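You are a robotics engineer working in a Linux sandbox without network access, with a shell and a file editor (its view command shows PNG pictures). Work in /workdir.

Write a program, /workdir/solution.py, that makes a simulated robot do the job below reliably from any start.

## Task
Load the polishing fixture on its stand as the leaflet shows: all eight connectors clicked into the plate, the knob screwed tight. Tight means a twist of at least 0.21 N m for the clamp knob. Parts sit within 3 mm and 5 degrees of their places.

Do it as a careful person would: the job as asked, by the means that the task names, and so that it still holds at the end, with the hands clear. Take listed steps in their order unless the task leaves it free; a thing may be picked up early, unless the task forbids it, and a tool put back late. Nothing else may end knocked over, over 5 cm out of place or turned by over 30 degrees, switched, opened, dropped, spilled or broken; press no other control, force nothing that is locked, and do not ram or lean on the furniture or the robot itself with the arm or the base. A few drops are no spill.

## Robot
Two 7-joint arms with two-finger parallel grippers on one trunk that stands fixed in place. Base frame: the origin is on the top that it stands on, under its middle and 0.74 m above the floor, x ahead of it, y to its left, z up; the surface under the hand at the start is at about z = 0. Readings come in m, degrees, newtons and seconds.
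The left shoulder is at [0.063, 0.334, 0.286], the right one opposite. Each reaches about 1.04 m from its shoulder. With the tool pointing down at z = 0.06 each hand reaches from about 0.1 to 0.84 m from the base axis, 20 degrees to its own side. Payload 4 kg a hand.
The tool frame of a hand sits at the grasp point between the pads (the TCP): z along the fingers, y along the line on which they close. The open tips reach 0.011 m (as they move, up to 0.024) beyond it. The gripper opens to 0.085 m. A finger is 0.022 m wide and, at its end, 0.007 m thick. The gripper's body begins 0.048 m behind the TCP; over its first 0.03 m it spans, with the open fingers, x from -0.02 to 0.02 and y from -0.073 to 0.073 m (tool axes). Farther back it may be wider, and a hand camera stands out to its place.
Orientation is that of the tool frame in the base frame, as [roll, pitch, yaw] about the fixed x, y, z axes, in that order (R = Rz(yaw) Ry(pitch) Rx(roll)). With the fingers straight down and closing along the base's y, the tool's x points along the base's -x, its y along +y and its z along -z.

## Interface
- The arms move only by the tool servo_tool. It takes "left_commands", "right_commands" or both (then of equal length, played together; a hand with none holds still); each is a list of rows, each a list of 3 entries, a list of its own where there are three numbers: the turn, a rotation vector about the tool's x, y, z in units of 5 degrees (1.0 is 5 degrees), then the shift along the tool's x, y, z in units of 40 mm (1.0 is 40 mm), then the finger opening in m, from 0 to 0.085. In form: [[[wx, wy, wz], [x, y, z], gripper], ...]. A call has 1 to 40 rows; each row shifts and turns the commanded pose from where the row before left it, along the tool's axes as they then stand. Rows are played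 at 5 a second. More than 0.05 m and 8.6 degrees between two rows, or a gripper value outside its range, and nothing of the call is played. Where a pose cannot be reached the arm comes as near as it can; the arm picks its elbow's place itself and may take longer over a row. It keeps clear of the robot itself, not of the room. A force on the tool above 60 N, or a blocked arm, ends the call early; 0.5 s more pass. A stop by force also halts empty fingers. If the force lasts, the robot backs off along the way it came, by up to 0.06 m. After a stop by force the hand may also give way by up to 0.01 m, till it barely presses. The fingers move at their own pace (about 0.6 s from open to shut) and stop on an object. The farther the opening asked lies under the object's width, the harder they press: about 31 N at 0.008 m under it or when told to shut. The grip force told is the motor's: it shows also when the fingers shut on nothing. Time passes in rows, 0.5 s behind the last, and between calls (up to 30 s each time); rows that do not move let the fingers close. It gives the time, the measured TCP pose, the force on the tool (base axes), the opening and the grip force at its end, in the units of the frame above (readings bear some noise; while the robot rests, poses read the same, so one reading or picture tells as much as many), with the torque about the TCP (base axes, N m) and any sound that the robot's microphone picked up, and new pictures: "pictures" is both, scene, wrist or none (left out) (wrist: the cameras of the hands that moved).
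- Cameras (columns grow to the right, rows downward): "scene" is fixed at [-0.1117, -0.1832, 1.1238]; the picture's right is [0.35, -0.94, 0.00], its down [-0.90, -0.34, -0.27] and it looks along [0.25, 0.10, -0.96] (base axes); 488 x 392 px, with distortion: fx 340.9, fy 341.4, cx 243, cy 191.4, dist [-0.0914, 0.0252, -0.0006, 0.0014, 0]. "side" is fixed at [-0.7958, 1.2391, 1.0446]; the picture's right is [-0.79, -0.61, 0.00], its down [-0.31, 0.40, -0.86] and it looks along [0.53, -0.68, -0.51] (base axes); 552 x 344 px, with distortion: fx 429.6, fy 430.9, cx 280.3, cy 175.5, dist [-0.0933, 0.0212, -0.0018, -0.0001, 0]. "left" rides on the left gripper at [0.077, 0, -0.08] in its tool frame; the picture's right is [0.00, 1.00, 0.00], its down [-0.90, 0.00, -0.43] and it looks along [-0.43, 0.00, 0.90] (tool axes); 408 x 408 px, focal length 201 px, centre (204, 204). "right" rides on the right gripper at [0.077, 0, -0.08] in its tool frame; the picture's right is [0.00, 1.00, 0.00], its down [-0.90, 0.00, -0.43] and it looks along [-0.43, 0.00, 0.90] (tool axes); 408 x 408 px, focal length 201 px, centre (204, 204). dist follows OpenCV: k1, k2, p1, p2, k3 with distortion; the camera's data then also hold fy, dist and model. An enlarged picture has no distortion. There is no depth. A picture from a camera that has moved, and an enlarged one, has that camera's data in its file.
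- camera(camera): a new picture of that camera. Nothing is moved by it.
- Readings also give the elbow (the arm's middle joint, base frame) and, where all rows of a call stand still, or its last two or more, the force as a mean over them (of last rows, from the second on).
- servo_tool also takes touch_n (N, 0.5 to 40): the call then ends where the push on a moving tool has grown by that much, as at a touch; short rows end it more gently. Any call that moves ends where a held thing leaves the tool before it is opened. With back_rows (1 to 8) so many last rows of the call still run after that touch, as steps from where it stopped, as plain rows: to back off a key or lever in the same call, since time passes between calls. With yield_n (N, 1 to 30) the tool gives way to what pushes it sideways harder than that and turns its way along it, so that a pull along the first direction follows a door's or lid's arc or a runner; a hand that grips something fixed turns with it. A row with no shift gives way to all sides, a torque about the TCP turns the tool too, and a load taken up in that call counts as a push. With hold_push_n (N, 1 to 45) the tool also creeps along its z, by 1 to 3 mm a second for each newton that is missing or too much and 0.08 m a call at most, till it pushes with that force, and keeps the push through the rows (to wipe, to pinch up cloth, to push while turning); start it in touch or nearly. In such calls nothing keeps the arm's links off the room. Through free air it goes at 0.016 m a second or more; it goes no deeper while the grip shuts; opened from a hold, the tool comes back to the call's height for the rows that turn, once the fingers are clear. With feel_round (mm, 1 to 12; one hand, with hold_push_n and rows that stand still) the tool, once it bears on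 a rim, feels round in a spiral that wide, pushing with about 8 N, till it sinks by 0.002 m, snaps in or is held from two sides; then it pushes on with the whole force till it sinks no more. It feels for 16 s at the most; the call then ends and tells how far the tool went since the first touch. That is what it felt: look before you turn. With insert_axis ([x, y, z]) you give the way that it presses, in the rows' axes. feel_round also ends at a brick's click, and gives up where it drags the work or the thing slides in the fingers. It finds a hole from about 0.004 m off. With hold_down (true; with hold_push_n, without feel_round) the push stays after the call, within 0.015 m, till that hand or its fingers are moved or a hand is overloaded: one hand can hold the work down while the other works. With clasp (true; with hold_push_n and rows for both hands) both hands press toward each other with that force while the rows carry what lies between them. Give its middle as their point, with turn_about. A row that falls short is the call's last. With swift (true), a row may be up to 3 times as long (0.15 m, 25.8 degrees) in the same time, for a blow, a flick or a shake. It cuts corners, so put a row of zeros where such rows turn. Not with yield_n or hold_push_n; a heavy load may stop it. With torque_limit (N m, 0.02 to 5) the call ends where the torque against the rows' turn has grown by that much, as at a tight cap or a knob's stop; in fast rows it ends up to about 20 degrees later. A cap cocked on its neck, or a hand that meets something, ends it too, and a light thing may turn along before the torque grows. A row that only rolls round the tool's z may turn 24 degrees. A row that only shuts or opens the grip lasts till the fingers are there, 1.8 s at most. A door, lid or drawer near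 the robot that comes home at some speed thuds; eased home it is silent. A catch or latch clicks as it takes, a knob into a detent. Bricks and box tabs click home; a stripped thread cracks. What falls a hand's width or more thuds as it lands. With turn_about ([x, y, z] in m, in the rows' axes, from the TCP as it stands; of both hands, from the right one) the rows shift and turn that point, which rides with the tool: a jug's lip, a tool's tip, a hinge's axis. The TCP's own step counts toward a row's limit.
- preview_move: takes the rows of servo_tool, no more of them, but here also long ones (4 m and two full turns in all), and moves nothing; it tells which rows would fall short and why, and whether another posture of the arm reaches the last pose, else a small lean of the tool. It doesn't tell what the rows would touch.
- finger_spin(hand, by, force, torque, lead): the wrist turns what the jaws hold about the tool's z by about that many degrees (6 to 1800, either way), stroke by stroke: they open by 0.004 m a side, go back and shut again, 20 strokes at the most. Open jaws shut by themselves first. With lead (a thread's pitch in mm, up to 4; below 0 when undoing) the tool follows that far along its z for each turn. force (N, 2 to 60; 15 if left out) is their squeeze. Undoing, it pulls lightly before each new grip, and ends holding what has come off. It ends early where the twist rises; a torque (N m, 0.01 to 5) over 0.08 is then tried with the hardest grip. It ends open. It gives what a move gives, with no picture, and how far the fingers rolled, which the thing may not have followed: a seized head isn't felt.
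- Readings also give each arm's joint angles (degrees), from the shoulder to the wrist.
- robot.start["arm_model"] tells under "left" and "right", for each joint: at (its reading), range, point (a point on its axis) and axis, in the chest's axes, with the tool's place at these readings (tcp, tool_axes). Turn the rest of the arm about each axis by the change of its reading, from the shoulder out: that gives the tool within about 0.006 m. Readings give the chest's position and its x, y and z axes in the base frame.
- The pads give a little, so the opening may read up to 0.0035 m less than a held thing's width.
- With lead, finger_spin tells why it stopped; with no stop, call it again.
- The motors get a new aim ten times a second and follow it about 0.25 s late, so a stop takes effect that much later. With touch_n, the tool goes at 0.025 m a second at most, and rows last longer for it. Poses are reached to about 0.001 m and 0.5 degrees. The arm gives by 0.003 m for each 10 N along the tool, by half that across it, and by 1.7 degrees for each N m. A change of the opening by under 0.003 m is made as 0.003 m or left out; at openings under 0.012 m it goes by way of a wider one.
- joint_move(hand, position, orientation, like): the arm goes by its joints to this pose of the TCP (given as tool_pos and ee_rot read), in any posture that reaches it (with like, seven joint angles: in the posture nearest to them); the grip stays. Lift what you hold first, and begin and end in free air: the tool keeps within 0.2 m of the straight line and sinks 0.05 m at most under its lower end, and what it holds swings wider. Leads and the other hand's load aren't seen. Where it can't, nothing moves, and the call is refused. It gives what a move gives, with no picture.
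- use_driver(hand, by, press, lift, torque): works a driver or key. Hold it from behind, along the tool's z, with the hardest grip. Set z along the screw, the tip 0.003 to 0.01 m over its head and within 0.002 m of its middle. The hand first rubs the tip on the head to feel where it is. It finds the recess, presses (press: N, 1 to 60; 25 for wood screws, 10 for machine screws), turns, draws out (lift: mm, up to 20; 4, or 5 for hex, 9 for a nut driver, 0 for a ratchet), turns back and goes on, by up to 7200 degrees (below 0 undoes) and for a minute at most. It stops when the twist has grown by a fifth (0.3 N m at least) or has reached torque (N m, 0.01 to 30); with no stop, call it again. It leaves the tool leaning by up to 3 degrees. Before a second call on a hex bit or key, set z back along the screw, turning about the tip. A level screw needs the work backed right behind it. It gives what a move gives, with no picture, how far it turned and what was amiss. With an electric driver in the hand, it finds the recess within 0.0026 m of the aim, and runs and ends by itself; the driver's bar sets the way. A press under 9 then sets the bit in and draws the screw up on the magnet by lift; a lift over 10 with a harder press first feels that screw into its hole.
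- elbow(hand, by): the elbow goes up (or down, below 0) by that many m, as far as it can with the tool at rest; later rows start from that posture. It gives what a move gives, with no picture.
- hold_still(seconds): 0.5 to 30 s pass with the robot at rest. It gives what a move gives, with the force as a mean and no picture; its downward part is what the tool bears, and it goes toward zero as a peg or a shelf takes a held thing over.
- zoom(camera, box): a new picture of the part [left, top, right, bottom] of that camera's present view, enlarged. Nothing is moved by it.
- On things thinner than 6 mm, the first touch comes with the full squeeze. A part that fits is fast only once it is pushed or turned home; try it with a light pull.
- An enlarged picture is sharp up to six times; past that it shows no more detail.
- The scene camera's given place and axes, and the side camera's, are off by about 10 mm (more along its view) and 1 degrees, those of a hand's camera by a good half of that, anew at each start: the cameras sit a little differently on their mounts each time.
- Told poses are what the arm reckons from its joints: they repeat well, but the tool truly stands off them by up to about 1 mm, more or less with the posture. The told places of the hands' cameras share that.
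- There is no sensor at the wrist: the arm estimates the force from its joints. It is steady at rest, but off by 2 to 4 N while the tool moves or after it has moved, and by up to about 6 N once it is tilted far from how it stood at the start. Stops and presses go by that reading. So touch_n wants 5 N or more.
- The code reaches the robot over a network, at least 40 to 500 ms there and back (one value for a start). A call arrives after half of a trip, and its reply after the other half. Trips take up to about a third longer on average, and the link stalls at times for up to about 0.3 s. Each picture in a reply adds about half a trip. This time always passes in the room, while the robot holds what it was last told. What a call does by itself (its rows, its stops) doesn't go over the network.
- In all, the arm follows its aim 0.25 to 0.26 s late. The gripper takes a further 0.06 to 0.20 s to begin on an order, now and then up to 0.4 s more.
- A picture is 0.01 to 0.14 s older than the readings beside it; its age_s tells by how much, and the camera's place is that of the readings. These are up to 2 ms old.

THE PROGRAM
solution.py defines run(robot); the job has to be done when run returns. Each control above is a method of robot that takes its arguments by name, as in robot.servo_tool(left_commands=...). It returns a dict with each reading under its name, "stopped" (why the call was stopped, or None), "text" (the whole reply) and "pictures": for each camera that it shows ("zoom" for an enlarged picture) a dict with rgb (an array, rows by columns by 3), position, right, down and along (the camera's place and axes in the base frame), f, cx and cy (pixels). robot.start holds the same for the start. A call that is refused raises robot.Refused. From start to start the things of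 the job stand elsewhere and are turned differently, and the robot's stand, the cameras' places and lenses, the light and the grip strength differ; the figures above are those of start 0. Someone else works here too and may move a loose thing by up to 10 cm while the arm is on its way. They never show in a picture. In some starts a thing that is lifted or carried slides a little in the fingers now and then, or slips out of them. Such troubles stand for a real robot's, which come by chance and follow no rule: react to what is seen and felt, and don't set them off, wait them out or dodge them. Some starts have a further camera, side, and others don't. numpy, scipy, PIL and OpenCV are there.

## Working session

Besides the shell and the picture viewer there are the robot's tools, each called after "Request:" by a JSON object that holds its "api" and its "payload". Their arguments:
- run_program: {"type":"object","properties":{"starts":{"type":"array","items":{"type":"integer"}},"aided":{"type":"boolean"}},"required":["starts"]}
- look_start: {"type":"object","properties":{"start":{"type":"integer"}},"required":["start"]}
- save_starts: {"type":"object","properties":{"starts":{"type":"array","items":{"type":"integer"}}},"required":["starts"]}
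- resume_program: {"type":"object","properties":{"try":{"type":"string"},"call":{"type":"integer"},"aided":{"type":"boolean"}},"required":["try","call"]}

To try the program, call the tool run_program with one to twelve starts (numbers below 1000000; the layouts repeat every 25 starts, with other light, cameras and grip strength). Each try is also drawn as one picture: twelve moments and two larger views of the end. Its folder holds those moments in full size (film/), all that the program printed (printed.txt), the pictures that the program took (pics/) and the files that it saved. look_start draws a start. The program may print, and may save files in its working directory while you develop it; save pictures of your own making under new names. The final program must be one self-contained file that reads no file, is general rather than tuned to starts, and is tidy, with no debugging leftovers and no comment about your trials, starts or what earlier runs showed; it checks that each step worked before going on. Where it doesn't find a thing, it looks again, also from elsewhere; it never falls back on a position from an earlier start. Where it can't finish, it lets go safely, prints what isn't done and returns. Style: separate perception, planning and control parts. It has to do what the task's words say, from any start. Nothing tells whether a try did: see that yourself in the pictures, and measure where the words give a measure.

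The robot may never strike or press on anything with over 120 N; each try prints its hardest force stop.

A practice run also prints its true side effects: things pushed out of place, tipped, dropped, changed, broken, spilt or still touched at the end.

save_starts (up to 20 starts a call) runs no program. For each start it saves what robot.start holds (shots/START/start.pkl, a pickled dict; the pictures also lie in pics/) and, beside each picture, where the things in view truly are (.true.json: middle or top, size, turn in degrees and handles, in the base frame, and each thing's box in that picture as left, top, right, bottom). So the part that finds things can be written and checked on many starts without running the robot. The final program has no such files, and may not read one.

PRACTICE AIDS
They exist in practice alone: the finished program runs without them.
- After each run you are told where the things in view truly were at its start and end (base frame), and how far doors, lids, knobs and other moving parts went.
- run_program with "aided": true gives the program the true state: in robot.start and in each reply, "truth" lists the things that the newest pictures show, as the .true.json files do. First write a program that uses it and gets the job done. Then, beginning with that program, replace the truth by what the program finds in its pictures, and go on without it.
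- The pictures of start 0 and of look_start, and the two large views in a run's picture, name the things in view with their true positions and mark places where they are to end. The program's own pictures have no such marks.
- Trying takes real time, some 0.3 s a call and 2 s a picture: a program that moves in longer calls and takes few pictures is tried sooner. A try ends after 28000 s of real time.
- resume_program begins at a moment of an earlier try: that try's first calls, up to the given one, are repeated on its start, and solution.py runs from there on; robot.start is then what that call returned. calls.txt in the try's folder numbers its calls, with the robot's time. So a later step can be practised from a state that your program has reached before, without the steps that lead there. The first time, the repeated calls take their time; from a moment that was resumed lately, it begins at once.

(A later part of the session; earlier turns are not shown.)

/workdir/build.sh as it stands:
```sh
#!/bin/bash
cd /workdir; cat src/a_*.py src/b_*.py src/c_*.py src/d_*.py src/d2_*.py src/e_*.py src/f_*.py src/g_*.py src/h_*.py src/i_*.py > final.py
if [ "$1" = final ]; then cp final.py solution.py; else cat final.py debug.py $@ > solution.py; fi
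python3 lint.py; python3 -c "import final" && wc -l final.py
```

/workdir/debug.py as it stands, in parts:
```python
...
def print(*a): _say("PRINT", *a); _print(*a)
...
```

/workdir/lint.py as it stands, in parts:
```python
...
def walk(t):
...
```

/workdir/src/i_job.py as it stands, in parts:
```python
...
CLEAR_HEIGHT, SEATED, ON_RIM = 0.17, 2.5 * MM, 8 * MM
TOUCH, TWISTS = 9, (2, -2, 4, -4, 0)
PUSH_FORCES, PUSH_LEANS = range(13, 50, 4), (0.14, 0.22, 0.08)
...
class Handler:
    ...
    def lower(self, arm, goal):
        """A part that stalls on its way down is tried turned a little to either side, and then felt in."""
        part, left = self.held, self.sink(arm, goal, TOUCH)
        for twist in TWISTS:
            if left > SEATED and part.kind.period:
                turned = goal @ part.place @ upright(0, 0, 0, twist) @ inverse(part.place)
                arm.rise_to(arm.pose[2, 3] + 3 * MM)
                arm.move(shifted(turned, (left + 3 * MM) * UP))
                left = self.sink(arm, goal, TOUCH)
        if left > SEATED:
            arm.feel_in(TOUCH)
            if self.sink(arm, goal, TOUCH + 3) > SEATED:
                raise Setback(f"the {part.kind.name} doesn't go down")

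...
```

```bash
cd /workdir && sed -i 's/^TOUCH, TWISTS = 9/TOUCH, WIGGLES = 9/; s/for twist in TWISTS:/for twist in WIGGLES:/' src/i_job.py && cat >> lint.py <<'EOF'
import collections
names=collections.Counter()
for n in tree.body:
    if isinstance(n,(ast.FunctionDef,ast.ClassDef)): names[n.name]+=1
    if isinstance(n,ast.Assign):
        for t in n.targets:
            for x in ast.walk(t):
                if isinstance(x,ast.Name) and isinstance(x.ctx,ast.Store): names[x.id]+=1
print('DUPLICATES',[k for k,v in names.items() if v>1])
for n in ast.walk(tree):
    if isinstance(n,ast.ClassDef):
        c=collections.Counter(b.name for b in n.body if isinstance(b,ast.FunctionDef))
        for k,v in c.items():
            if v>1: print('DUP METHOD',n.name,k)
EOF
./build.sh; cat src/f_arm.py
```

```text
unused local radius ring_points
unused local height ring_points
unused local at misses
unused local distance pedestal_edge
unused local length guesses
unused local shifts best_yaws
unused local best best_yaws
unused local windows fit_on_table
unused local spread fit_on_table
unused local outline fit_on_table
unused local tolerance fit_on_table
unused local tolerance fit_askew
unused local spread fit_askew
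unused local stats mat_corners
unused local cover connector_outline
unused local refined fit_silhouette
unused local rated fit_silhouette
unused local middle connector_support
unused local side fit_held_connector
unused local kind all
unused local carrier on
unused local height disc_balls
unused local tall links_room
unused local drawn_back approaches
unused local period grasps
unused local pose side_grasps
unused local pose end_grasps
unused local extra pair_up
unused local part cheapest
unused local seat cheapest
unused local without obstacles
unused local arm picks
unused local grasps picks
unused local ways transfers
unused local mat free_spots
unused local there by_way_of
unused local onward by_way_of
unused local point viewpoint
unused local heights viewpoint
unused local seeker is_free
unused local centre scan_closely
unused local holder survey
unused local joined open_ends
unused local guide leaflet_steps
unused local side sockets
unused globals ['family']
unknown attrs {'x': 721}
unused attrs []
long lines []
DUPLICATES []
2275 final.py


# ======================================================================================================
# Planning
# ======================================================================================================

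TWISTS = np.array([0, -20, 20, -45, 45, -70, 70, -100, 100])
JOINT_SPEED = 20.0
JOINT_STIFFNESS, DRIVE_STIFFNESS = 970.0, 3100.0
FAR = 0.03


class Kinematics:
    """An arm's joints, built from the model that the robot tells; it stands straight up with all joints at zero."""

    def __init__(self, model, chest):
        self.limits = np.array(model["range"], float)
        self.axes, self.points = unit(np.array(model["axis"], float)), apply(chest, model["point"])
        self.home = chest @ frame(model["tcp"], Rotation.from_matrix(np.transpose(model["tool_axes"])).as_matrix())
        self.axes = self.axes @ chest[:3, :3].T
        (self.home,), (self.points,), (self.axes,) = self.forward(-np.array([model["at"]]))
        self.shoulder = self.points[1]
        self.upper, self.fore = np.diff(self.points[[1, 3, 5], 2])
        self.hand = np.linalg.norm(self.home[:3, 3] - self.points[5])

    def forward(self, joints, count=7):
        """The tool's poses and the joints' points and axes, with the first count joints turned."""
        turn, shift = np.tile(np.eye(3), (len(joints), 1, 1)), np.zeros((len(joints), 3))
        points, axes = np.zeros((2, len(joints), 7, 3))
        for k in range(7):
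            points[:, k], axes[:, k] = turn @ self.points[k] + shift, turn @ self.axes[k]
            if k < count:
                turn = turn @ rotations(self.axes[k], joints[:, k])
                shift = points[:, k] - turn @ self.points[k]
        tools = np.tile(np.eye(4), (len(joints), 1, 1))
        tools[:, :3, :3], tools[:, :3, 3] = turn @ self.home[:3, :3], turn @ self.home[:3, 3] + shift
        return tools, points, axes

    def solve(self, tools, twists):
        """The joint angles that reach the tools' poses with the third joint at twists; nan where there are none."""
        wrists = tools[:, :3, 3] - self.hand * tools[:, :3, 2]
        x, y, z = (wrists - self.shoulder).T
        sign = np.sign(self.axes[:, 2])
        stretch = (x * x + y * y + z * z - self.upper ** 2 - self.fore ** 2) / (2 * self.upper * self.fore)
        bend = np.arccos(np.clip(stretch, -1, 0.995))
        swing = np.radians(twists) * sign[2]
        ahead, aside = self.fore * np.sin(bend) * (np.cos(swing), np.sin(swing))
        level = np.sqrt(np.maximum(x * x + y * y - aside ** 2, 1e-6))
        joints = np.zeros((len(tools), 7))
        joints[:, :4] = np.degrees([sign[0] * (np.arctan2(y, x) - np.arctan2(aside, level)),
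                                    np.arctan2(level, z) - np.arctan2(ahead, self.upper + self.fore * np.cos(bend)),
                                    np.radians(twists), bend]).T
        for _ in range(3):
            _, points, axes = self.forward(joints, 4)
            slopes = np.cross(axes[:, [0, 1, 3]], points[:, 5:6] - points[:, [0, 1, 3]])
            step = np.linalg.solve(slopes @ slopes.transpose(0, 2, 1) + 1e-6 * np.eye(3),
                                   slopes @ (wrists - points[:, 5])[..., None])
            joints[:, [0, 1, 3]] += np.clip(np.degrees(step[..., 0]), -15, 15)
        straight, points, _ = self.forward(joints, 4)
        rest = self.home[:3, :3] @ straight[:, :3, :3].transpose(0, 2, 1) @ tools[:, :3, :3] @ self.home[:3, :3].T
        joints[:, 4:] = np.degrees([sign[4] * np.arctan2(rest[:, 1, 2], rest[:, 0, 2]),
                                    np.arccos(np.clip(rest[:, 2, 2], -1, 1)),
                                    sign[6] * np.arctan2(rest[:, 2, 1], -rest[:, 2, 0])]).T
        joints[np.linalg.norm(wrists - points[:, 5], axis=1) > MM] = np.nan
        return joints

    def postures(self, tools):
        """For each pose, the joint angles of each twist with the wrist bent either way."""
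        joints = self.solve(np.repeat(tools, len(TWISTS), axis=0), np.tile(TWISTS, len(tools)))
        joints = joints.reshape(len(tools), -1, 7)
        flipped = joints * (1, 1, 1, 1, 1, -1, 1) + (0, 0, 0, 0, 180, 0, 180)
        return (np.concatenate([joints, flipped], axis=1) + 180) % 360 - 180

    def compliance(self, joints):
        """The matrix that takes a force of the tool to how far the arm gives: joints and drive act as springs."""
        (tool,), (points,), (axes,) = self.forward(joints[None])
        levers = np.cross(axes[:4], tool[:3, 3] - points[:4])
        return levers.T @ levers / JOINT_STIFFNESS + np.eye(3) / DRIVE_STIFFNESS

    def strain(self, joints):
        """What a posture costs for being near a joint's end or a straight wrist or elbow; inf if it is too near."""
        room = np.minimum(joints - self.limits[:, 0], self.limits[:, 1] - joints) / (6, 6, 6, 2.5, 6, 4, 8)
        room = np.concatenate([room, np.abs(joints[..., [3, 5]]) / (18, 11)], axis=-1)
        cost = 6 * np.sum(np.clip(1.5 - room / 2, 0, 1) ** 2, axis=-1) + np.abs(joints[..., 2]) / 45
        return np.where(np.all(room > 1, axis=-1), cost, np.inf)


def balls(points, radius):
    """Obstacles are balls: rows of x, y, z and radius. These are given in millimetres."""
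    points = np.reshape(points, (-1, 3))
    return np.column_stack([points, np.broadcast_to(radius, len(points))]) * MM


def rod_balls(start, end, radius):
    count = int(np.linalg.norm(np.subtract(end, start)) / (0.7 * np.min(radius))) + 2
    return balls(np.linspace(start, end, count), radius)


def sheet_balls(corner, one, other, radius):
    """A parallelogram from its corner along two sides."""
    steps = [np.linspace(0, 1, int(np.linalg.norm(side) / (1.4 * radius)) + 2) for side in (one, other)]
    return balls(np.add(corner, np.array(list(itertools.product(*steps))) @ np.array([one, other])), radius)


def disc_balls(radius, height, size):
    rings = np.linspace(0, radius - 0.75 * size, int(radius / size / 1.3) + 1)
    return balls([ring * heading(angle) + height * UP for ring in rings
                  for angle in np.linspace(0, 360, int(5 * ring / size) + 1, endpoint=False)], size)


def moved_balls(pose, group):
    return np.column_stack([apply(pose, group[:, :3]), group[:, 3]])


def leaflet_balls():
    side, back = np.array([205.0, 0, 0]), np.array([0, 90.0, 0])
    foot, top = np.add(LEAFLET_FOOT, (0, 6, -3)), np.add(LEAFLET_TOP, (0, 4, -5))
    cheeks = [rod_balls(sign * side + foot + share * (top - foot), sign * side + back + share * (top - back), 13)[::2]
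              for sign in (-1, 1) for share in np.linspace(0, 0.9, 12)]
    return np.vstack([sheet_balls(foot - side, 2 * side, top - foot, 13),
                      sheet_balls(back - 0.9 * side, 1.8 * side, top - back - 20 * UP, 28), *cheeks])


BODIES = {
    STAND: np.vstack([sheet_balls((-73, -48, -2), (146, 0, 0), (0, 96, 0), 12), disc_balls(39, 23, 10),
                      balls([(-26, 0, 35), (26, 0, 35)], 6)]),
    HOLDER: np.vstack([sheet_balls((-79, -16, 0), (158, 0, 0), (0, 32, 0), 9), balls(SLOT_SPOTS + 8 * UP, 11)]),
    PLATE: np.vstack([disc_balls(65, 5, 8), balls((0, 0, 18), 14), rod_balls((0, 0, 30), (0, 0, 78), 6.5),
                      rod_balls((0, 0, 84), (0, 0, 91), 4.7)]),
    GUIDE: np.vstack([disc_balls(62, -1, 7), balls([(0, 0, 10), (0, 0, 14)], 16)]),
    LARGE_RING: disc_balls(28, 6, 9),
    SMALL_RING: disc_balls(21, 6, 9),
    KNOB: balls((0, 0, 5), 17),
    CONNECTOR: np.vstack([rod_balls((0, 0, 4), (0, 0, 21), 5.8), rod_balls((0, 0, 27), (0, 0, 40), 4),
                          rod_balls((0, 0, 44), (0, 0, 53), 2.8)]),
    LEAFLET: leaflet_balls(),
}
PARTITION = sheet_balls((-900, 25, 0), (1800, 0, 0), (0, 0, 320), 45)
MAST = np.vstack([disc_balls(52, 25, 25), sheet_balls((-95, -10, 80), (130, 0, 0), (0, 20, 0), 28),
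                  rod_balls((-10, 0, 100), (-160, 0, 710), 26), rod_balls((-160, 0, 710), (-140, 0, 850), 30),
                  balls((-130, 0, 880), 90)])
HAND_BODY = np.array([box((-40, 40), (-40, 40), (-130, -78)), box((0, 70), (-22, 22), (-120, -86)),
                      box((55, 108), (-24, 24), (-118, -70)), box((0, 86), (-56, 56), (-175, -128)),
                      box((-55, 0), (-30, 30), (-122, -80))])
LINK_RADII = np.array([0.055, 0.052, 0.048])
SELF_MARGIN = 6 * MM
APPROACH_SHARES = (0, 0.06, 0.14, 0.26, 0.45, 0.7, 1)


def link_ends(tools, points):
    """The ends of upper arm, forearm and wrist."""
    return np.concatenate([points[:, [1, 3, 5]], (tools[:, :3, 3] - 0.135 * tools[:, :3, 2])[:, None]], axis=1)


def hand_room(tools, gap, obstacles):
    """For each pose, the distance from the hand to the nearest obstacle, up to FAR. Each pose may have its own."""
    boxes = np.vstack([finger_boxes(gap), HAND_BODY])
    local = (obstacles[..., :3] - tools[:, None, :3, 3]) @ tools[:, :3, :3]
    radii = np.broadcast_to(obstacles[..., 3], local.shape[:2])
    outside = np.maximum(boxes[:, 0].min(axis=0) - local, local - boxes[:, 1].max(axis=0)).max(axis=-1)
    near = np.nonzero(outside < radii + FAR)
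    points, least = local[near].astype(np.float32), np.inf
    for low, high in boxes.astype(np.float32):
        least = np.minimum(least, np.sum(np.square(points - np.clip(points, low, high)), axis=-1))
    room = np.full(len(tools), FAR)
    np.minimum.at(room, near[0], np.sqrt(least) - radii[near])
    return room


def hand_height(tools, gap):
    """For each pose, the height of the hand's lowest corner."""
    boxes = np.vstack([finger_boxes(gap), HAND_BODY])
    middles, halves = boxes.mean(axis=1).T, (boxes[:, 1] - boxes[:, 0]).T / 2
    return tools[:, 2, 3] + np.min(tools[:, 2, :3] @ middles - np.abs(tools[:, 2, :3]) @ halves, axis=1)


def rod_room(starts, ends, obstacles):
    """For each rod, the distance from its axis to the nearest obstacle."""
    lengths = np.linalg.norm(ends - starts, axis=1, keepdims=True)
    ways, centres = (ends - starts) / lengths, obstacles[:, :3]
    along = ways @ centres.T - np.sum(ways * starts, axis=1, keepdims=True)
    square = np.sum(centres ** 2, axis=1) - 2 * starts @ centres.T + np.sum(starts ** 2, axis=1, keepdims=True)
    nearest = np.clip(along, 0, lengths)
    return np.min(np.sqrt(np.abs(square - 2 * along * nearest + nearest ** 2)) - obstacles[:, 3], axis=1, initial=1.0)


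def load_room(poses, kind, obstacles, floor):
    """For each pose of a carried part, its distance to the nearest obstacle or the floor, up to FAR."""
    local = (obstacles[:, :3] - poses[:, None, :3, 3]) @ poses[:, :3, :3]
    half = kind.size[2] * MM / 2
    aside = np.maximum(np.hypot(local[..., 0], local[..., 1]) - kind.radius, 0)
    room = np.hypot(aside, np.maximum(np.abs(local[..., 2] - half) - half, 0)) - obstacles[:, 3]
    lowest = poses[:, 2, 3] + np.minimum(2 * half * poses[:, 2, 2], 0) - kind.radius * np.hypot(*poses[:, 2, :2].T)
    return np.minimum(room.min(axis=1, initial=FAR), lowest - floor)


def column_balls(kinematics):
    return rod_balls(kinematics.points[0] * (1, 1, 0) / MM, kinematics.shoulder / MM, 52)


def box_balls(low, high, cell=28 * MM):
    counts = np.ceil((high - low) / cell)
    size = (high - low) / counts
    centres = low + size * (np.array(list(np.ndindex(*counts.astype(int)))) + 0.5)
    return balls(centres / MM, np.linalg.norm(size) / 2 / MM)


def arm_balls(kinematics, joints, gap):
    """An arm as an obstacle to the other one, with the margin that the robot itself keeps between them."""
    tools, points, _ = kinematics.forward(np.array([joints]))
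    ends = link_ends(tools, points)[0] / MM
    hand = np.vstack([box_balls(*corners) for corners in (*finger_boxes(gap), *HAND_BODY)])
    links = [rod_balls(start, end, radius / MM + 4) for start, end, radius in zip(ends, ends[1:], LINK_RADII)]
    return np.vstack([column_balls(kinematics), moved_balls(tools[0], hand), *links]) + (0, 0, 0, SELF_MARGIN)


class Space:
    """The room that one arm has among obstacles."""

    def __init__(self, kinematics, obstacles, floor=0.0):
        self.kinematics, self.floor = kinematics, floor
        self.others = obstacles[obstacles[:, 2] + obstacles[:, 3] > 0.1]
        self.obstacles = np.vstack([obstacles, column_balls(kinematics)])

    def links_room(self, joints, gap):
        """The room of the links, among the obstacles and to the arm's own hand."""
        tools, points, _ = self.kinematics.forward(joints)
        ends = link_ends(tools, points)
        tall = np.vstack([self.others, column_balls(self.kinematics)])
        rooms = [rod_room(ends[:, k], ends[:, k + 1], tall if k else self.others) - LINK_RADII[k] for k in range(3)]
        upper_arm = np.linspace(ends[:, 0], ends[:, 1], 7, axis=1)
        upper_arm = np.concatenate([upper_arm, np.full((len(joints), 7, 1), LINK_RADII[0])], axis=2)
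        return np.min([*rooms, hand_room(tools, gap, upper_arm), ends[..., 2].min(axis=1) - 0.06], axis=0)

    def room(self, joints, gap, load=None):
        """The room of the whole arm; load is the kind of a carried part and its pose in the tool frame."""
        tools = self.kinematics.forward(joints)[0]
        low, high = tools[:, :3, 3].min(axis=0) - 0.3, tools[:, :3, 3].max(axis=0) + 0.3
        near = self.obstacles[np.all((self.obstacles[:, :3] > low) & (self.obstacles[:, :3] < high), axis=1)]
        rooms = [self.links_room(joints, gap), hand_room(tools, gap, near), hand_height(tools, gap) - self.floor]
        if load:
            rooms.append(load_room(tools @ load[1], load[0], near, self.floor))
        return np.min(rooms, axis=0)

    def approaches(self, tools, backs, gap, slack=0.0):
        """Postures from which the hand can come straight to the tools' poses, starting these shifts back.

        Gives their costs, inf where it can't, and the joint angles at the start: one row of them for each pose.
        """
        def drawn_back(share):
            poses = tools.copy()
            poses[:, :3, 3] += share * backs
            return poses

        levels = np.array([self.kinematics.postures(drawn_back(share)) for share in (0, 0.5, 1)])
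        cost = self.kinematics.strain(levels).max(axis=0)
        cost[~(np.abs(np.diff(levels, axis=0)).max(axis=(0, 3)) < 40)] = np.inf
        heights = hand_height(tools, gap)
        cost[heights < self.floor - MM] = np.inf
        for index in np.flatnonzero(np.isfinite(cost).any(axis=1)):
            near = np.linalg.norm(self.obstacles[:, :2] - tools[index, :2, 3], axis=1) - self.obstacles[:, 3] < 0.25
            near &= self.obstacles[:, 2] + self.obstacles[:, 3] > heights[index]
            column = np.array([shifted(tools[index], share * backs[index]) for share in APPROACH_SHARES])
            cost[index] += crowding(hand_room(column, gap, self.obstacles[near]).min(), 1.5 * MM - slack, 8 * MM)
        open_ones = np.nonzero(np.isfinite(cost))
        for level in levels[[0, 2]]:
            for chunk in np.array_split(np.arange(len(open_ones[0])), len(open_ones[0]) // 500 + 1):
                where = open_ones[0][chunk], open_ones[1][chunk]
                cost[where] += crowding(self.links_room(level[where], gap), 8 * MM, FAR) / 2
        return cost, np.nan_to_num(levels[2])


def crowding(room, least, ample):
    """What it costs to have only this much room."""
    return np.where(room < least, np.inf, 12 * np.clip((ample - room) / (ample - least), 0, 1) ** 2)


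def travel_time(starts, ends):
    return np.abs(ends - starts).max(axis=-1) / JOINT_SPEED
```

```bash
cd /workdir && cat src/g_plan.py
```

```text
PATH_MARGIN = 15 * MM
MOST_LEAN, BENT = 35, 10
DICE = np.random.default_rng(0)


def line_points(start, end, step=2.5):
    return np.linspace(start, end, int(np.abs(end - start).max() / step) + 2)


def wrist_bend(joints):
    """How far the wrist is bent, up to what is enough: with a straight wrist, the robot finds no way to a stop."""
    return min(abs(joints[5]), BENT)


class PathSearch:
    """Joint paths with room to spare, by two trees that grow towards each other."""

    def __init__(self, space, gap, load, start, end):
        self.space, self.gap, self.load = space, gap, load
        self.ends = np.array([start, end])
        self.spare = space.room(self.ends, gap, load) - MM

    def free(self, joints):
        """Near its ends, a path may have as little room as they have.

        The wrist stays bent while it carries a part, and a heavy part mustn't be tipped far.
        """
        distances = np.abs(joints[:, None] - self.ends).max(axis=2)
        margin = np.minimum(PATH_MARGIN, np.min(self.spare + distances * 0.4 * MM, axis=1))
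        free = self.space.room(joints, self.gap, self.load) >= margin
        if self.load:
            free &= joints[:, 5] * np.sign(self.ends[0, 5]) > BENT / 2
        if self.load and self.load[0] is not CONNECTOR:
            poses = self.space.kinematics.forward(np.vstack([self.ends, joints]))[0] @ self.load[1]
            leans = np.array([lean_of(pose) for pose in poses])
            free &= leans[2:] < leans[:2].max() + MOST_LEAN
        return free

    def clear(self, start, end):
        points = line_points(start, end)
        return self.free(points[::5]).all() and self.free(points).all()

    def grow(self, tree, aim, most):
        """Grow the tree from its nearest node towards the aim; tells whether it got there."""
        path = min(tree, key=lambda path: np.linalg.norm(path[-1] - aim))
        points = line_points(path[-1], aim)
        reached = np.append(self.free(points[:most]), False).argmin()
        if reached > 2 or reached == len(points):
            tree.append(path + [points[reached - 1]])
        return reached == len(points)

    def shortened(self, path):
        for _ in range(3):
            thirds = [np.linspace(start, end, 3, endpoint=False) for start, end in zip(path, path[1:])]
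            points = np.vstack([*thirds, path[-1]])[::-1]
            path, index = [points[0]], 0
            while index < len(points) - 1:
                stops = [k for k in range(index + 2, len(points))
                         if wrist_bend(points[k]) == BENT or k == len(points) - 1]
                index = next((k for k in reversed(stops) if self.clear(points[index], points[k])), index + 1)
                path.append(points[index])
        return path[::-1]

    def find(self, rounds=400):
        start, end = self.ends
        if self.clear(start, end):
            return [start, end]
        trees = [[[start]], [[end]]]
        low, high = self.space.kinematics.limits.T + [[4], [-4]]
        for count in range(rounds):
            one, other = trees[count % 2], trees[1 - count % 2]
            aim = start + DICE.random() * (end - start) + DICE.normal(0, min(15 + count / 2, 70), 7)
            self.grow(one, np.clip(aim, low, high), 16)
            if self.grow(other, one[-1][-1], None):
                return self.shortened(trees[0][-1] + trees[1][-1][-2::-1])
        return None


def in_legs(kinematics, path):
    """The path's stops, with more of them where the tool would stray far from the straight line."""
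    stops = []
    for start, end in zip(path, path[1:]):
        track = kinematics.forward(np.linspace(start, end, 13))[0][:, :3, 3]
        strays = np.linalg.norm(track - np.linspace(track[0], track[-1], 13), axis=1).max() > 0.16
        sinks = track[:, 2].min() < track[[0, -1], 2].min() - 0.035
        middle = max((start + share * (end - start) for share in (0.5, 0.35, 0.65)), key=wrist_bend)
        stops += in_legs(kinematics, [start, middle, end]) if strays or sinks else [end]
    return stops


@dataclass(frozen=True)
class Grasp:
    """The tool's pose in the frame of a part, and the fingers' gap when they hold the part and when they pass it.

    Grasps of one way hold the part alike, but for a turn that leaves it looking the same.
    One with slack may be tried with that much less room than others need.
    """
    way: tuple
    pose: np.ndarray
    width: float
    opening: float
    cost: float = 0
    slack: float = 0


@dataclass(frozen=True)
class Grip:
    """How a kind is held, in mm: its widths along y and x, the height of the fingertips over its bottom,
    and how much wider than it the fingers open."""
    widths: tuple
    tips: float
    spare: float

    def grasp(self, yaw, tilt, period):
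        """Tilted fingers take the part near their lower corner."""
        turn, width = pointing_down(yaw, tilt), self.widths[yaw // 90 % len(self.widths)] * MM
        on_tips = -6 * MM * np.sign(tilt), 0, finger_reach(width)
        pose = frame((self.tips + 2.5 * abs(turn[2, 0])) * MM * UP - turn @ on_tips, turn)
        return Grasp((yaw % (period or 1), tilt), pose, width, (max(self.widths) + self.spare) * MM, TILT_COSTS[tilt])

    def grasps(self, period):
        yaws = range(0, 360, 15 if len(self.widths) == 1 else 90)
        return [self.grasp(yaw, tilt, period) for yaw in yaws for tilt in TILT_COSTS]


GRIPS = {PLATE: Grip((12,), 41, 24), CONNECTOR: Grip((8, 9), 16, 8), GUIDE: Grip((30,), 8, 14),
         LARGE_RING: Grip((56,), 4, 14), SMALL_RING: Grip((42,), 3.5, 14), KNOB: Grip((32,), 3.5, 14)}
TILT_COSTS = {0: 0, 15: 6, -15: 8, 30: 14, -30: 18, 45: 28}
HOVER = 0.145
ARM_CHANGE_COST = 7
LYING, FALLEN_LEAN = frame((27 * MM, 0, 4 * MM), turning((0, -90, 0))), 20


def is_fallen(part):
    return part.kind is CONNECTOR and part.carrier is None and lean_of(part.pose) > FALLEN_LEAN


def lying_on(spots):
    """Seats in which a connector lies on these spots, pointing either way."""
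    return [Thing(CONNECTOR, spot.pose @ upright(0, 0, 0, yaw) @ LYING) for spot in spots for yaw in (0, 180)]


def side_grasps(tilt, along, aside=0):
    """Grasps across a lying connector: the fingers begin this many mm from its foot, and off its middle."""
    turn, width = pointing_down(180 * (tilt > 0), tilt), np.interp(along, (25, 55), (8, 3.6)) * MM
    tips = np.array([1 + 11 * abs(turn[0, 0]), aside, along + 11 * abs(turn[2, 0])]) * MM
    pose = frame(tips - turn[:, 2] * finger_reach(width), turn)
    return [Grasp((tilt, along, aside), upright(0, 0, 0, roll) @ pose, width, 17 * MM) for roll in range(0, 360, 90)]


def end_grasps(tilt, aside):
    """Grasps on the two ends of a lying connector, this many mm off the middle of the pads."""
    turn, length = turning((0, 0, tilt)) @ np.array([[0, 0, -1], [1, 0, 0], [0, -1, 0]]), CONNECTOR.size[2] * MM
    tips, opening = np.array([1 + 11 * abs(turn[0, 0]), aside, 0]) * MM + length / 2 * UP, length + 8 * MM
    pose = frame(tips - turn[:, 2] * finger_reach(opening), turn)
    return [Grasp((tilt, aside, yaw), upright(0, 0, 0, roll) @ pose @ upright(0, 0, 0, yaw), length, opening)
            for roll in range(0, 360, 90) for yaw in (0, 180)]


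RIGHTING_WAYS = [(-35, 3), (52, 3), (62, 3)]
SHIFTING_WAYS = [(-55, 3), (-75, 3), (-90, 3), (90, 3), (-120, 3), (120, 3), (-105, 12), (75, 12),
                 (-70, 22), (-95, 22), (100, 22), (-125, 22), (-85, -10), (95, -10)]
NARROW_WAYS = list(itertools.product((-65, -90, -120, 90, 120), (-10, 3, 22, 40), (-2.5, 2.5)))
END_WAYS = [(0, 0), (0, -8), (0, 8), (20, -7), (-20, 7)]
FALLEN_GRASPS = [grasp for way in RIGHTING_WAYS + SHIFTING_WAYS for grasp in side_grasps(*way)]
FREEING_GRASPS = [[replace(grasp, slack=2.5 * MM) for way in ways for grasp in family(*way)]
                  for family, ways in ((side_grasps, NARROW_WAYS), (end_grasps, END_WAYS))]


def can_seat(kind, grasp):
    """The knob is spun about the tool's axis, so it has to be held straight."""
    return kind is not KNOB or lean_of(grasp.pose) > 177


def is_seatable(held):
    """Whether a part that may have slid is still held well enough to be pushed or screwed home."""
    if held.kind is CONNECTOR:
        tips = apply(inverse(held.place), [(side * 6 * MM, 0, finger_reach(8 * MM)) for side in (-1, 1)])
        return 12 * MM < tips[:, 2].min() < 23.5 * MM and np.hypot(*tips[:, :2].mean(axis=0)) < 8 * MM
    return held.kind is not KNOB or (lean_of(held.place) > 177 and np.hypot(*held.place[:2, 3]) < 2 * MM)


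def rise_over(pose):
    """How far a part is lifted from this pose before it travels."""
    return max(HOVER - pose[2, 3], 0.06)


@dataclass
class Stance:
    """A way to come down on a part or a seat: the grasp, the joint angles above it and the cost."""
    target: Thing
    grasp: Grasp
    joints: np.ndarray
    cost: float


@dataclass
class Transfer:
    arm: object
    pick: Stance
    place: Stance
    cost: float


def stances(space, targets, grasps, shunned):
    """The few cheapest stances for each target, grasp and side to which the wrist bends, but for the shunned ones."""
    keys = [(target, grasp) for target in targets for grasp in grasps if target.pose[2] @ grasp.pose[:, 2] < -0.4]
    if not keys:
        return []
    tools = np.array([target.pose @ grasp.pose for target, grasp in keys])
    backs = np.outer([rise_over(target.pose) for target, _ in keys], UP)
    costs, joints = space.approaches(tools, backs, grasps[0].opening, grasps[0].slack)
    for posture in shunned:
        costs[np.abs(joints - posture).max(axis=2) < 20] = np.inf
    costs, joints = costs.reshape(len(keys), 2, -1), joints.reshape(len(keys), 2, -1, 7)
    ranks = np.argsort(np.argsort(costs))
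    return [Stance(*keys[at[0]], joints[at], costs[at]) for at in zip(*np.nonzero((ranks < 4) & np.isfinite(costs)))]


def pair_up(arm, picks, places, extra):
    """The cheapest transfer for each pair of part and seat that one grasp can join, with the wrist bent to one side."""
    def table(group):
        rows = [(id(one.target), ways.index(one.grasp.way), one.joints, one.cost) for one in group]
        return [np.array(column) for column in zip(*rows)]

    if not picks or not places:
        return []
    ways = list({one.grasp.way for one in picks + places})
    parts, part_ways, above, costs = table(picks)
    seats, seat_ways, above_seat, seat_costs = table(places)
    costs = costs + travel_time(arm.joints, above) + [pick.grasp.cost + extra for pick in picks]
    rows, columns = np.nonzero((part_ways[:, None] == seat_ways) & (np.outer(above[:, 5], above_seat[:, 5]) > 0))
    totals = costs[rows] + seat_costs[columns] + travel_time(above[rows], above_seat[columns])
    order = np.argsort(totals)
    firsts = np.unique(np.column_stack([parts[rows], seats[columns]])[order], axis=0, return_index=True)[1]
    return [Transfer(arm, picks[rows[k]], places[columns[k]], totals[k]) for k in order[firsts]]


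def cheapest(transfers, part=None, seat=None):
    fitting = [one for one in transfers if part in (None, one.pick.target) and seat in (None, one.place.target)]
    return min(fitting, key=lambda transfer: transfer.cost, default=None)


REST = np.array([-55, -10, 0, 95, 0, 70, 0.0])
REGRASP_COST = 60


class Planner:
    """Chooses hands, grasps and paths. Of an arm it reads the kinematics, joints, gap and shunned postures."""

    def __init__(self, world, arms):
        self.world, self.arms = world, arms

    def other(self, arm):
        return next(other for other in self.arms if other is not arm)

    def obstacles(self, without=(), seats=()):
        things = [thing for thing in [*self.world.things, *seats]
                  if thing not in without and thing.carrier not in self.arms]
        walls = [] if self.world.partition is None else [moved_balls(self.world.partition, PARTITION)]
        return np.vstack([MAST, *walls, *[moved_balls(thing.pose, BODIES[thing.kind]) for thing in things]])

    def space(self, arm, without=(), seats=(), other_joints=REST, floor=0.0):
        other = arm_balls(self.other(arm).kinematics, other_joints, self.other(arm).gap)
        return Space(arm.kinematics, np.vstack([self.obstacles(without, seats), other]), floor)

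    def picks(self, arm, parts, grasps):
        return [stance for part in parts for stance in stances(self.space(arm, [part]), [part], grasps, arm.shunned)]

    def places(self, arm, seats, grasps, part):
        """Each seat in the fixture is taken to be the last of them that is filled."""
        if not any(seat.carrier for seat in seats):
            return stances(self.space(arm, [part]), seats, grasps, arm.shunned)
        return [stance for seat in seats
                for stance in stances(self.space(arm, [seat, part], seats), [seat], grasps, arm.shunned)]

    def transfers(self, parts, seats, grasps, busy):
        found = []
        for arm in self.arms:
            picks = self.picks(arm, parts, grasps)
            ways = {pick.grasp.way for pick in picks}
            places = self.places(arm, seats, [grasp for grasp in grasps if grasp.way in ways], parts[0])
            found += pair_up(arm, picks, places, ARM_CHANGE_COST * (arm is not busy))
        return found

    def free_spots(self, kind, near, count=8):
        """Seats on the bare mat, near a pose and well away from everything."""
        obstacles = np.vstack([self.obstacles(), *[column_balls(arm.kinematics) for arm in self.arms]])
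        obstacles = obstacles[obstacles[:, 2] < 0.3]
        steps = np.arange(-0.36, 0.37, 0.02)
        spots = near[:2, 3] + np.array(list(itertools.product(steps, steps)))
        mat = self.world.mat.astype(np.float32)
        room = np.array([min(np.min(np.linalg.norm(obstacles[:, :2] - spot, axis=1) - obstacles[:, 3]),
                             cv2.pointPolygonTest(mat, tuple(spot), True) - 0.04) for spot in spots]) - kind.radius
        merit = np.where(room > 0.03, np.minimum(room, 0.06) - 0.15 * np.hypot(*(spots - near[:2, 3]).T), -np.inf)
        seats, yaws = [], [0] if kind.is_round else range(0, 180, 45)
        for _ in range(count):
            if np.isfinite(merit.max()):
                spot = spots[merit.argmax()]
                seats += [Thing(kind, upright(*spot, 0, yaw_of(near) + yaw)) for yaw in yaws]
                merit[np.hypot(*(spots - spot).T) < 0.07] = -np.inf
        return seats

    def by_way_of(self, spots, part, seats, grasps, busy):
        """The first half of a transfer that changes its grasp or its hand at one of the free spots."""
        there, onward = [], []
        seating = [grasp for grasp in grasps if can_seat(part.kind, grasp)]
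        for arm in self.arms:
            at_spots = self.places(arm, spots, grasps, part)
            there += pair_up(arm, self.picks(arm, [part], grasps), at_spots, ARM_CHANGE_COST * (arm is not busy))
            onward += pair_up(arm, at_spots, self.places(arm, seats, seating, part), 0)
        halves = [(cheapest(there, seat=spot), cheapest(onward, part=spot)) for spot in spots]
        return cheapest([replace(one, cost=one.cost + other.cost) for one, other in halves if one and other])

    def righting(self, part, busy):
        """The transfer that stands a fallen connector on a free spot, or else lays it down where that can be done."""
        standing = self.free_spots(CONNECTOR, upright(*part.pose[:2, 3]))
        lying = lying_on(standing)
        return (cheapest(self.transfers([part], standing, FALLEN_GRASPS, busy))
                or self.by_way_of(lying, part, standing, FALLEN_GRASPS, busy)
                or cheapest([one for grasps in FREEING_GRASPS for one in self.transfers([part], lying, grasps, busy)]))

    def matching(self, parts, seats, busy):
        """Match the parts to the seats, and give the cheapest transfer that brings one of them on."""
        kind = parts[0].kind
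        grasps = GRIPS[kind].grasps(kind.period)
        direct = self.transfers(parts, seats, [grasp for grasp in grasps if can_seat(kind, grasp)], busy)
        best = [[cheapest(direct, part, seat) for seat in seats] for part in parts]
        costs = np.array([[one.cost if one else REGRASP_COST for one in row] for row in best])
        for row, column in sorted(zip(*linear_sum_assignment(costs)), key=lambda pair: costs[pair]):
            part, seat, transfer = parts[row], seats[column], best[row][column]
            transfer = transfer or self.by_way_of(self.free_spots(kind, seat.pose), part, [seat], grasps, busy)
            if transfer:
                return transfer
        return cheapest(direct)

    def next_transfer(self, parts, seats, busy):
        """A fallen connector is stood up first; if it is hemmed in, the others make room for it."""
        for part in filter(is_fallen, parts):
            if transfer := self.righting(part, busy):
                return transfer
        standing = [part for part in parts if not is_fallen(part)]
        return self.matching(standing, seats, busy) if standing else None

    def onward(self, arm, part, grasp, seats):
        """The cheapest stance that sets down a part as it is held now: in one of the seats, or else on a free spot."""
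        def at(targets, period):
            turns = [upright(0, 0, 0, yaw) for yaw in range(0, 360, period or 15)]
            grasps = [replace(grasp, pose=turn @ inverse(part.place)) for turn in turns]
            return [one for one in self.places(arm, targets, grasps, part) if one.joints[5] * arm.joints[5] > 0]

        found = at(seats, part.kind.period) if is_seatable(part) else []
        if not found:
            spots = self.free_spots(part.kind, upright(*part.pose[:2, 3]))
            found = at(spots, part.kind.period) or at(lying_on(spots) if part.kind is CONNECTOR else [], 90)
        return min(found, key=lambda stance: stance.cost + travel_time(arm.joints, stance.joints), default=None)

    def floor(self):
        """How high the hand travels: over all parts, and over everything while the bench isn't known."""
        return 0.35 if self.world.partition is None else 0.105

    def viewpoint(self, point, busy):
        """An arm and joint angles from which its camera looks down on the point, or None."""
        turns = [pointing_down(yaw, tilt) for yaw in range(0, 360, 30) for tilt in (0, 20, -15)]
        heights = self.floor() + np.array([0.17, 0.27])
        sights = [(turn, turn @ SIGHT_LINE[:3, 2], height) for turn in turns for height in heights]
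        tools = np.array([frame(point - sight * height / -sight[2] - turn @ SIGHT_LINE[:3, 3], turn)
                          for turn, sight, height in sights])
        best = np.inf, None
        for arm in self.arms:
            space = self.space(arm, floor=self.floor() + 0.02)
            costs, joints = space.approaches(tools, np.zeros((len(tools), 3)), arm.gap)
            costs += travel_time(arm.joints, joints) + ARM_CHANGE_COST * (arm is not busy)
            for posture in arm.shunned:
                costs[np.abs(joints - posture).max(axis=2) < 20] = np.inf
            if costs.min() < best[0]:
                best = costs.min(), (arm, joints[np.unravel_index(costs.argmin(), costs.shape)])
        return best[1]

    def path(self, arm, goal):
        """Stops on the way to the goal's joint angles, or None."""
        load = next(((thing.kind, thing.place) for thing in self.world.on(arm)), None)
        space = self.space(arm, other_joints=self.other(arm).joints, floor=self.floor())
        path = PathSearch(space, arm.gap, load, arm.joints, goal).find()
        return path and in_legs(arm.kinematics, path)
```

```bash
cd /workdir && cat src/h_control.py; cat exp_drop2.py; cat debug.py
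```

```text
# ======================================================================================================
# Control
# ======================================================================================================

class Setback(Exception):
    """Something didn't work out; the step may be tried again."""


class Failure(Exception):
    """The job can't go on."""


class Camera:
    """The scene camera, or the camera of an arm. Its mount is its pose in the base frame or in the tool's."""

    def __init__(self, robot, name, arm=None):
        self.robot, self.name, self.arm = robot, name, arm
        self.told = told_pose(robot.start["pictures"][name])
        self.mount = inverse(arm.pose) @ self.told if arm else self.told
        self.lens = View(robot.start["pictures"][name], self.told)

    @property
    def pose(self):
        return self.arm.pose @ self.mount if self.arm else self.mount

    def view(self, picture):
        return View(picture, self.pose, *((self.arm.pose, self.arm.gap) if self.arm else ()))

    def enlarge(self, low, high):
        reply = self.robot.zoom(camera=self.name, box=[int(edge) for edge in (*low, *high)])
        return self.view(reply["pictures"]["zoom"])

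    def look(self, points=None):
        """A new view: the whole picture, or the part of it that shows these points."""
        if points is None:
            return self.view(self.robot.camera(camera=self.name)["pictures"][self.name])
        self.lens.pose, size = self.pose, self.lens.size
        pixels = np.clip(self.lens.project(points), 0, size)
        half = np.clip(np.max(np.ptp(pixels, axis=0) / size), 1 / 6, 1) * size / 2
        centre = np.clip((pixels.min(axis=0) + pixels.max(axis=0)) / 2, half, size - half)
        return self.enlarge(centre - half, centre + half)

    def calibrate(self):
        """Find the camera's true place on the hand from the open fingers; tells whether they were made out."""
        tips = [box_corners(*box((-16, 16), (side * 34, side * 64), (-34, 20))) for side in (-1, 1)]
        mount, score = find_mount([self.look(apply(self.arm.pose, tip)) for tip in tips])
        if score > 0.8:
            self.mount = mount
        return score > 0.8


ROW_TURN, ROW_SHIFT, MOST_ROWS = 5, 0.04, 40


class Arm:
    """One arm: its last readings, the sounds heard so far, the pose that it aims at, and the moves that it can make.

    Rows count from the aim, not from the measured pose, which strays a little and gives under a load.
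    """

    def __init__(self, robot, side):
        self.robot, self.side = robot, side
        chest = frame(robot.start["chest position"], np.transpose(robot.start["chest axes"]))
        self.kinematics = Kinematics(robot.start["arm_model"][side], chest)
        self.shunned, self.opening, self.heard = [], WIDEST, ""
        self.note(robot.start)
        self.camera = Camera(robot, side, self)

    def note(self, reply, aim=None):
        turn = Rotation.from_euler("xyz", reply[f"{self.side}_ee_rot"], degrees=True).as_matrix()
        self.pose = frame(reply[f"{self.side}_tool_pos"], turn)
        self.joints, self.gap = np.array(reply[f"{self.side}_joint angles"], float), reply[f"{self.side}_finger_gap"]
        self.stopped = reply.get("stopped")
        self.heard += "".join(line for line in reply.get("text", "").splitlines() if line.startswith("heard"))
        give = (3 + 0.6 * np.linalg.norm(reply[f"{self.side}_force"])) * MM
        followed = aim is not None and not self.stopped and np.linalg.norm(aim[:3, 3] - self.pose[:3, 3]) < give
        self.aim = aim if followed else self.pose

    def rows(self, targets, step):
        """The rows that lead straight through the targets, each with the pose at which it ends."""
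        rows, start = [], self.aim
        for target in targets:
            turn, shift = turn_vector(start[:3, :3].T @ target[:3, :3]), target[:3, 3] - start[:3, 3]
            count = int(max(np.linalg.norm(shift) / step, np.linalg.norm(turn) / 6)) + 1
            poses = [frame(start[:3, 3] + shift * share, start[:3, :3] @ turning(turn * share))
                     for share in np.linspace(0, 1, count + 1)]
            for before, after in zip(poses, poses[1:]):
                motion = np.round([turn / ROW_TURN / count, shift @ before[:3, :3] / ROW_SHIFT / count], 6)
                rows.append(([*motion.tolist(), float(self.opening)], after))
            start = target
        return rows

    def play(self, rows, **options):
        for first in range(0, len(rows), MOST_ROWS):
            commands, ends = zip(*rows[first:first + MOST_ROWS])
            try:
                reply = self.robot.servo_tool(**{f"{self.side}_commands": list(commands)}, pictures="none", **options)
            except self.robot.Refused as refusal:
                raise Setback(f"a move was refused: {refusal}") from refusal
            self.note(reply, ends[-1])
            if self.stopped:
                break

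    def move(self, *targets, step=0.02, **options):
        self.play(self.rows(targets, step), **options)

    def sink(self, depth, force, step):
        """Go straight down until this force is felt."""
        start = self.aim
        self.move(shifted(start, -depth * UP), step=step, touch_n=force)
        if self.stopped and apart(start, self.pose) < 2 * MM:
            self.aim = shifted(start, (self.pose[2, 3] - start[2, 3]) * UP)

    def rise_to(self, height):
        if self.aim[2, 3] < height:
            self.move(shifted(self.aim, (height - self.aim[2, 3]) * UP))

    def press(self, touching, force):
        """Press with this force on what the tool just touches at that pose."""
        self.move(shifted(touching, self.kinematics.compliance(self.joints) @ force), step=0.002)

    def set_fingers(self, opening):
        self.opening = opening
        self.move(self.aim, self.aim)

    def feel_in(self, force):
        """Feel round for the hole under the held part."""
        self.move(self.aim, self.aim, hold_push_n=force, feel_round=3, insert_axis=(-self.pose[2, :3]).tolist())
        self.aim = self.pose

    def can_reach(self, *targets):
        commands = [row for row, _ in self.rows(targets, 0.03)[:MOST_ROWS]]
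        return "fall short" not in self.robot.preview_move(**{f"{self.side}_commands": commands})["text"]

    def jump(self, joints):
        """Go straight to these joint angles."""
        pose = self.kinematics.forward(joints[None])[0][0]
        orientation = Rotation.from_matrix(pose[:3, :3]).as_euler("xyz", degrees=True)
        try:
            reply = self.robot.joint_move(hand=self.side, position=pose[:3, 3].tolist(),
                                          orientation=orientation.tolist(), like=joints.tolist())
        except self.robot.Refused as refusal:
            raise Setback(f"a joint move was refused: {refusal}") from refusal
        self.note(reply, pose)
        self.aim = shifted(self.aim, (self.pose[:3, 3] - self.aim[:3, 3]) / 2)
        if self.stopped or np.abs(self.joints - joints).max() > 25:
            raise Setback(f"the {self.side} arm didn't arrive: {self.stopped}")

    def spin(self, by, **options):
        """Turn what is between the fingers, which end open; gives how far they rolled."""
        reply = self.robot.finger_spin(hand=self.side, by=by, **options)
        self.note(reply)
        self.opening = self.gap
        return reply["fingers rolled"]


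class Pilot:
    """Moves one arm at a time across the bench, while the other rests out of its way."""

    def __init__(self, planner):
        self.planner, self.busy = planner, None

    def follow(self, arm, goal):
        try:
            stops = self.planner.path(arm, goal)
            if not stops:
                raise Setback(f"the {arm.side} arm has no free path")
            for joints in stops:
                arm.jump(joints)
        except Setback:
            arm.shunned.append(goal)
            raise

    def forget(self):
        """Give the shunned postures another chance."""
        for arm in self.planner.arms:
            arm.shunned.clear()

    def rest(self, arm):
        if np.abs(arm.joints - REST).max() > 15:
            self.follow(arm, REST)

    def travel(self, arm, goal):
        self.rest(self.planner.other(arm))
        self.busy = arm
        if np.abs(arm.joints - goal).max() > 3:
            self.follow(arm, goal)

MOST_TRIES = 8
def _truth(robot, near):
    r = robot._r.camera(camera="scene")
    c = [t for t in r.get("truth", []) if "connector" in t["name"] and "holder" not in t["name"] and (t["tilt"] > 3 or not (.034 < t["centre"][2] < .038 or .059 < t["centre"][2] < .063))]
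    _say("TRUTH", [(t["centre"], t["yaw"], t["tilt"]) for t in c])
def _run(robot):
    job = Job(robot); job.lookout.survey(); W = job.world; P = job.planner; H = job.handler
    rng = np.random.default_rng(int(round(W.one(PLATE).pose[0, 3] * 1e3)) + 7); done = []; place = H.place; forced = []; righting = P.righting
    def dropping(arm, stance):
        part = H.held
        if part.kind is CONNECTOR and part not in done:
            done.append(part)
            if rng.random() < .5:
                way = heading(rng.random() * 360)
                arm.move(shifted(arm.aim, way * rng.uniform(.012, .035)))
                _say("DROP", part.pose[:3, 3] / MM)
                arm.set_fingers(0.02); arm.set_fingers(0.0); _truth(robot, part.pose)
                forced.append(part)
                H.check_grip(arm)
        place(arm, stance)
    def forcing(part, busy):
        if part in forced:
            forced.remove(part); t = righting(part, busy)
            if t and t.pick.grasp.slack: return t
            lying = lying_on(P.free_spots(CONNECTOR, upright(*part.pose[:2, 3])))
            fams = [FREEING_GRASPS[1], [g for g in FREEING_GRASPS[1] if g.way[1]], [g for g in FREEING_GRASPS[1] if g.way[0]], [g for g in FREEING_GRASPS[0] if g.way[1] > 30], FREEING_GRASPS[0]]
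            f = cheapest(P.transfers([part], lying, fams[rng.integers(5)], busy))
            _say("FORCED", bool(f)); return f or t
        return righting(part, busy)
    H.place = dropping; P.righting = forcing
    for step in leaflet_steps(W)[:3]:
        while True:
            try: job.work_through(step); break
            except Failure as e:
                print("EXP", e); parts, seats = step.open_ends()
                bad = [p for p in parts if p.carrier is None] or parts
                _truth(robot, None); W.lost.clear(); step.parts.remove(bad[0]); step.seats.remove(seats[0])
                if H.held: H.put_down(job.pilot.busy)
    job.stand_down()


# ---- practice only ----
import pickle, traceback, time
np.set_printoptions(precision=2, suppress=True, linewidth=200)
_F = open("debug.txt", "w"); _LOG = []; _N = dict(calls=0, t=0.0, pics=0); _print = print
def _say(*a): _print(f"[{_N['calls']} t{_N['t']:.0f}]", *a, file=_F); _F.flush()
def print(*a): _say("PRINT", *a); _print(*a)
def _d(P): return f"{P[:3,3]/MM} y{yaw_of(P):.1f} l{turn_vector(P[:3,:3]@turning((0,0,-yaw_of(P))))[:2]}"
class _Robot:
    def __init__(s, r): s._r = r; s.start = r.start; s.Refused = r.Refused
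    def __getattr__(s, name):
        def call(**k):
            _N["calls"] += 1
            try: r = getattr(s._r, name)(**k)
            except s.Refused as e: _say("REFUSED", name, e, np.round(k.get("like", 0)), np.round(np.multiply(k.get("position", 0), 1e3))); raise
            _N["t"] = r.get("t", _N["t"])
            side = k.get("hand") or next((x[:-9] for x in k if x.endswith("_commands")), None)
            if name == "preview_move":
                if "fall short" in r["text"]: _say("preview", r["text"][:400])
            elif side:
                extra = [l for l in r["text"].split("\n") if not l.startswith(("left_", "right_", "chest", "t:", "right joints allow", "left joints allow"))]
                opt = {a: b for a, b in k.items() if a not in ("hand", "position", "orientation", "like", "pictures", "insert_axis") and not a.endswith("_commands")}
                e = f" dq{np.abs(np.array(r[side+'_joint angles'])-k['like']).max():.0f} q{np.array(r[side+'_joint angles']).round()}" if name == "joint_move" else ""
                _say(f"  {name[:5]} {side[0]} {opt or ''} {np.array(r[side+'_tool_pos'])*1e3} F{np.array(r[side+'_force'])} g{r[side+'_finger_gap']*1e3:.1f}{e}", (r["stopped"] or "").split("; the commanded")[0].replace("the force on the tool changed by as much as was asked", "TOUCH").split("hand): ")[-1], [l for l in extra if not l.startswith("stopped in row")] or "", f"T{r[side+'_torque']}" if name == "finger_spin" else "")
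            return r
        return call
def _wrap(owner, name, after=None, before=None):
    f = owner[name] if isinstance(owner, dict) else getattr(owner, name)
    def g(*a, **k):
        if before: before(*a, **k)
        r = f(*a, **k)
        if after: after(r, *a, **k)
        return r
    if isinstance(owner, dict): owner[name] = g
    else: setattr(owner, name, g)
def _view(v, cam, pic):
    _N["pics"] += 1; v.n = _N["pics"]
    _LOG.append(dict(n=v.n, call=_N["calls"], cam=cam.name, pose=v.pose, tool=v.tool, gap=v.gap, fits=[],
                     pic={k: x for k, x in pic.items() if k != "rgb"}, jpg=cv2.imencode(".png", pic["rgb"][..., ::-1])[1].tobytes()))
_wrap(Camera, "view", _view)
def _fit(tag):
    def after(f, view, kind, pose, *a, **k):
        _LOG[view.n - 1]["fits"].append((tag, kind.name, pose, f.pose, f.score))
        if tag == "held": _say(f"  held#{view.n} {kind.name} d{(inverse(view.tool)@f.pose)[:3,3]/MM-(inverse(view.tool)@pose)[:3,3]/MM} r{turn_vector(view.tool[:3,:3].T@f.pose[:3,:3]@pose[:3,:3].T@view.tool[:3,:3])} s{f.score:.2f}/{f.seen:.2f} at {f.pose[:3,3]/MM}")
        elif tag == "askew": _say(f"  askew#{view.n} {kind.name} {_d(f.pose)} s{f.score:.2f}/{f.seen:.2f}")
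        elif view.focal[0] > 205 and view.distortion is None or f.score < .5: _say(f"  fit#{view.n} {kind.name} {f.pose[:3,3]/MM} d{(f.pose[:3,3]-pose[:3,3])/MM} y{yaw_of(f.pose):.1f} s{f.score:.2f}/{f.seen:.2f}")
    return after
_wrap(globals(), "fit_on_table", _fit("table")); _wrap(globals(), "fit_held", _fit("held"))
_wrap(globals(), "fit_askew", _fit("askew"))
_wrap(globals(), "find_mount", lambda r, *a: _say("mount", round(r[1], 2), (r[0][:3, 3] - SIGHT_LINE[:3, 3]) / MM))
_wrap(globals(), "find_drift", lambda r, *a: _say("drift", round(r[1], 2)))
_wrap(Lookout, "survey", lambda r, s: _say("WORLD", [(t.kind.name, t.pose[:2, 3].round(3).tolist(), round(yaw_of(t.pose))) for t in s.world.things], "LOST", [t.kind.name for t in s.world.lost]))
def _save(): pickle.dump(_LOG, open("log.pkl", "wb"))
_wrap(Handler, "pick", before=lambda s, arm, st: _say("PICK", st.target.kind.name, arm.side, f"{st.grasp.way} c{st.cost:.0f}", st.target.pose[:3, 3] / MM))
_wrap(Handler, "place", before=lambda s, arm, st: _say("PLACE", st.target.kind.name, arm.side, f"{st.grasp.way} c{st.cost:.0f}", st.target.pose[:3, 3] / MM, "" if st.target.carrier else "STAGE"))
_work = Job.work
def _work2(s):
    try: _work(s)
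    except (Setback, Failure): raise
    except Exception: print(traceback.format_exc()); raise
Job.work = _work2
_run = run
def run(robot):
    try: _run(_Robot(robot))
    except Exception: print(traceback.format_exc())
    finally: _save(); _print("end", _N)
_wrap(globals(), "fit_silhouette", lambda f, vs, near: _say(f"  silh#{vs[0].n},{vs[1].n} mid{apply(f.pose,(0,0,.0275))/MM} lean{lean_of(f.pose):.0f} dir{np.degrees(np.arctan2(f.pose[1,2],f.pose[0,2])):.0f} s{f.score:.2f}/{f.seen:.2f}"))
```

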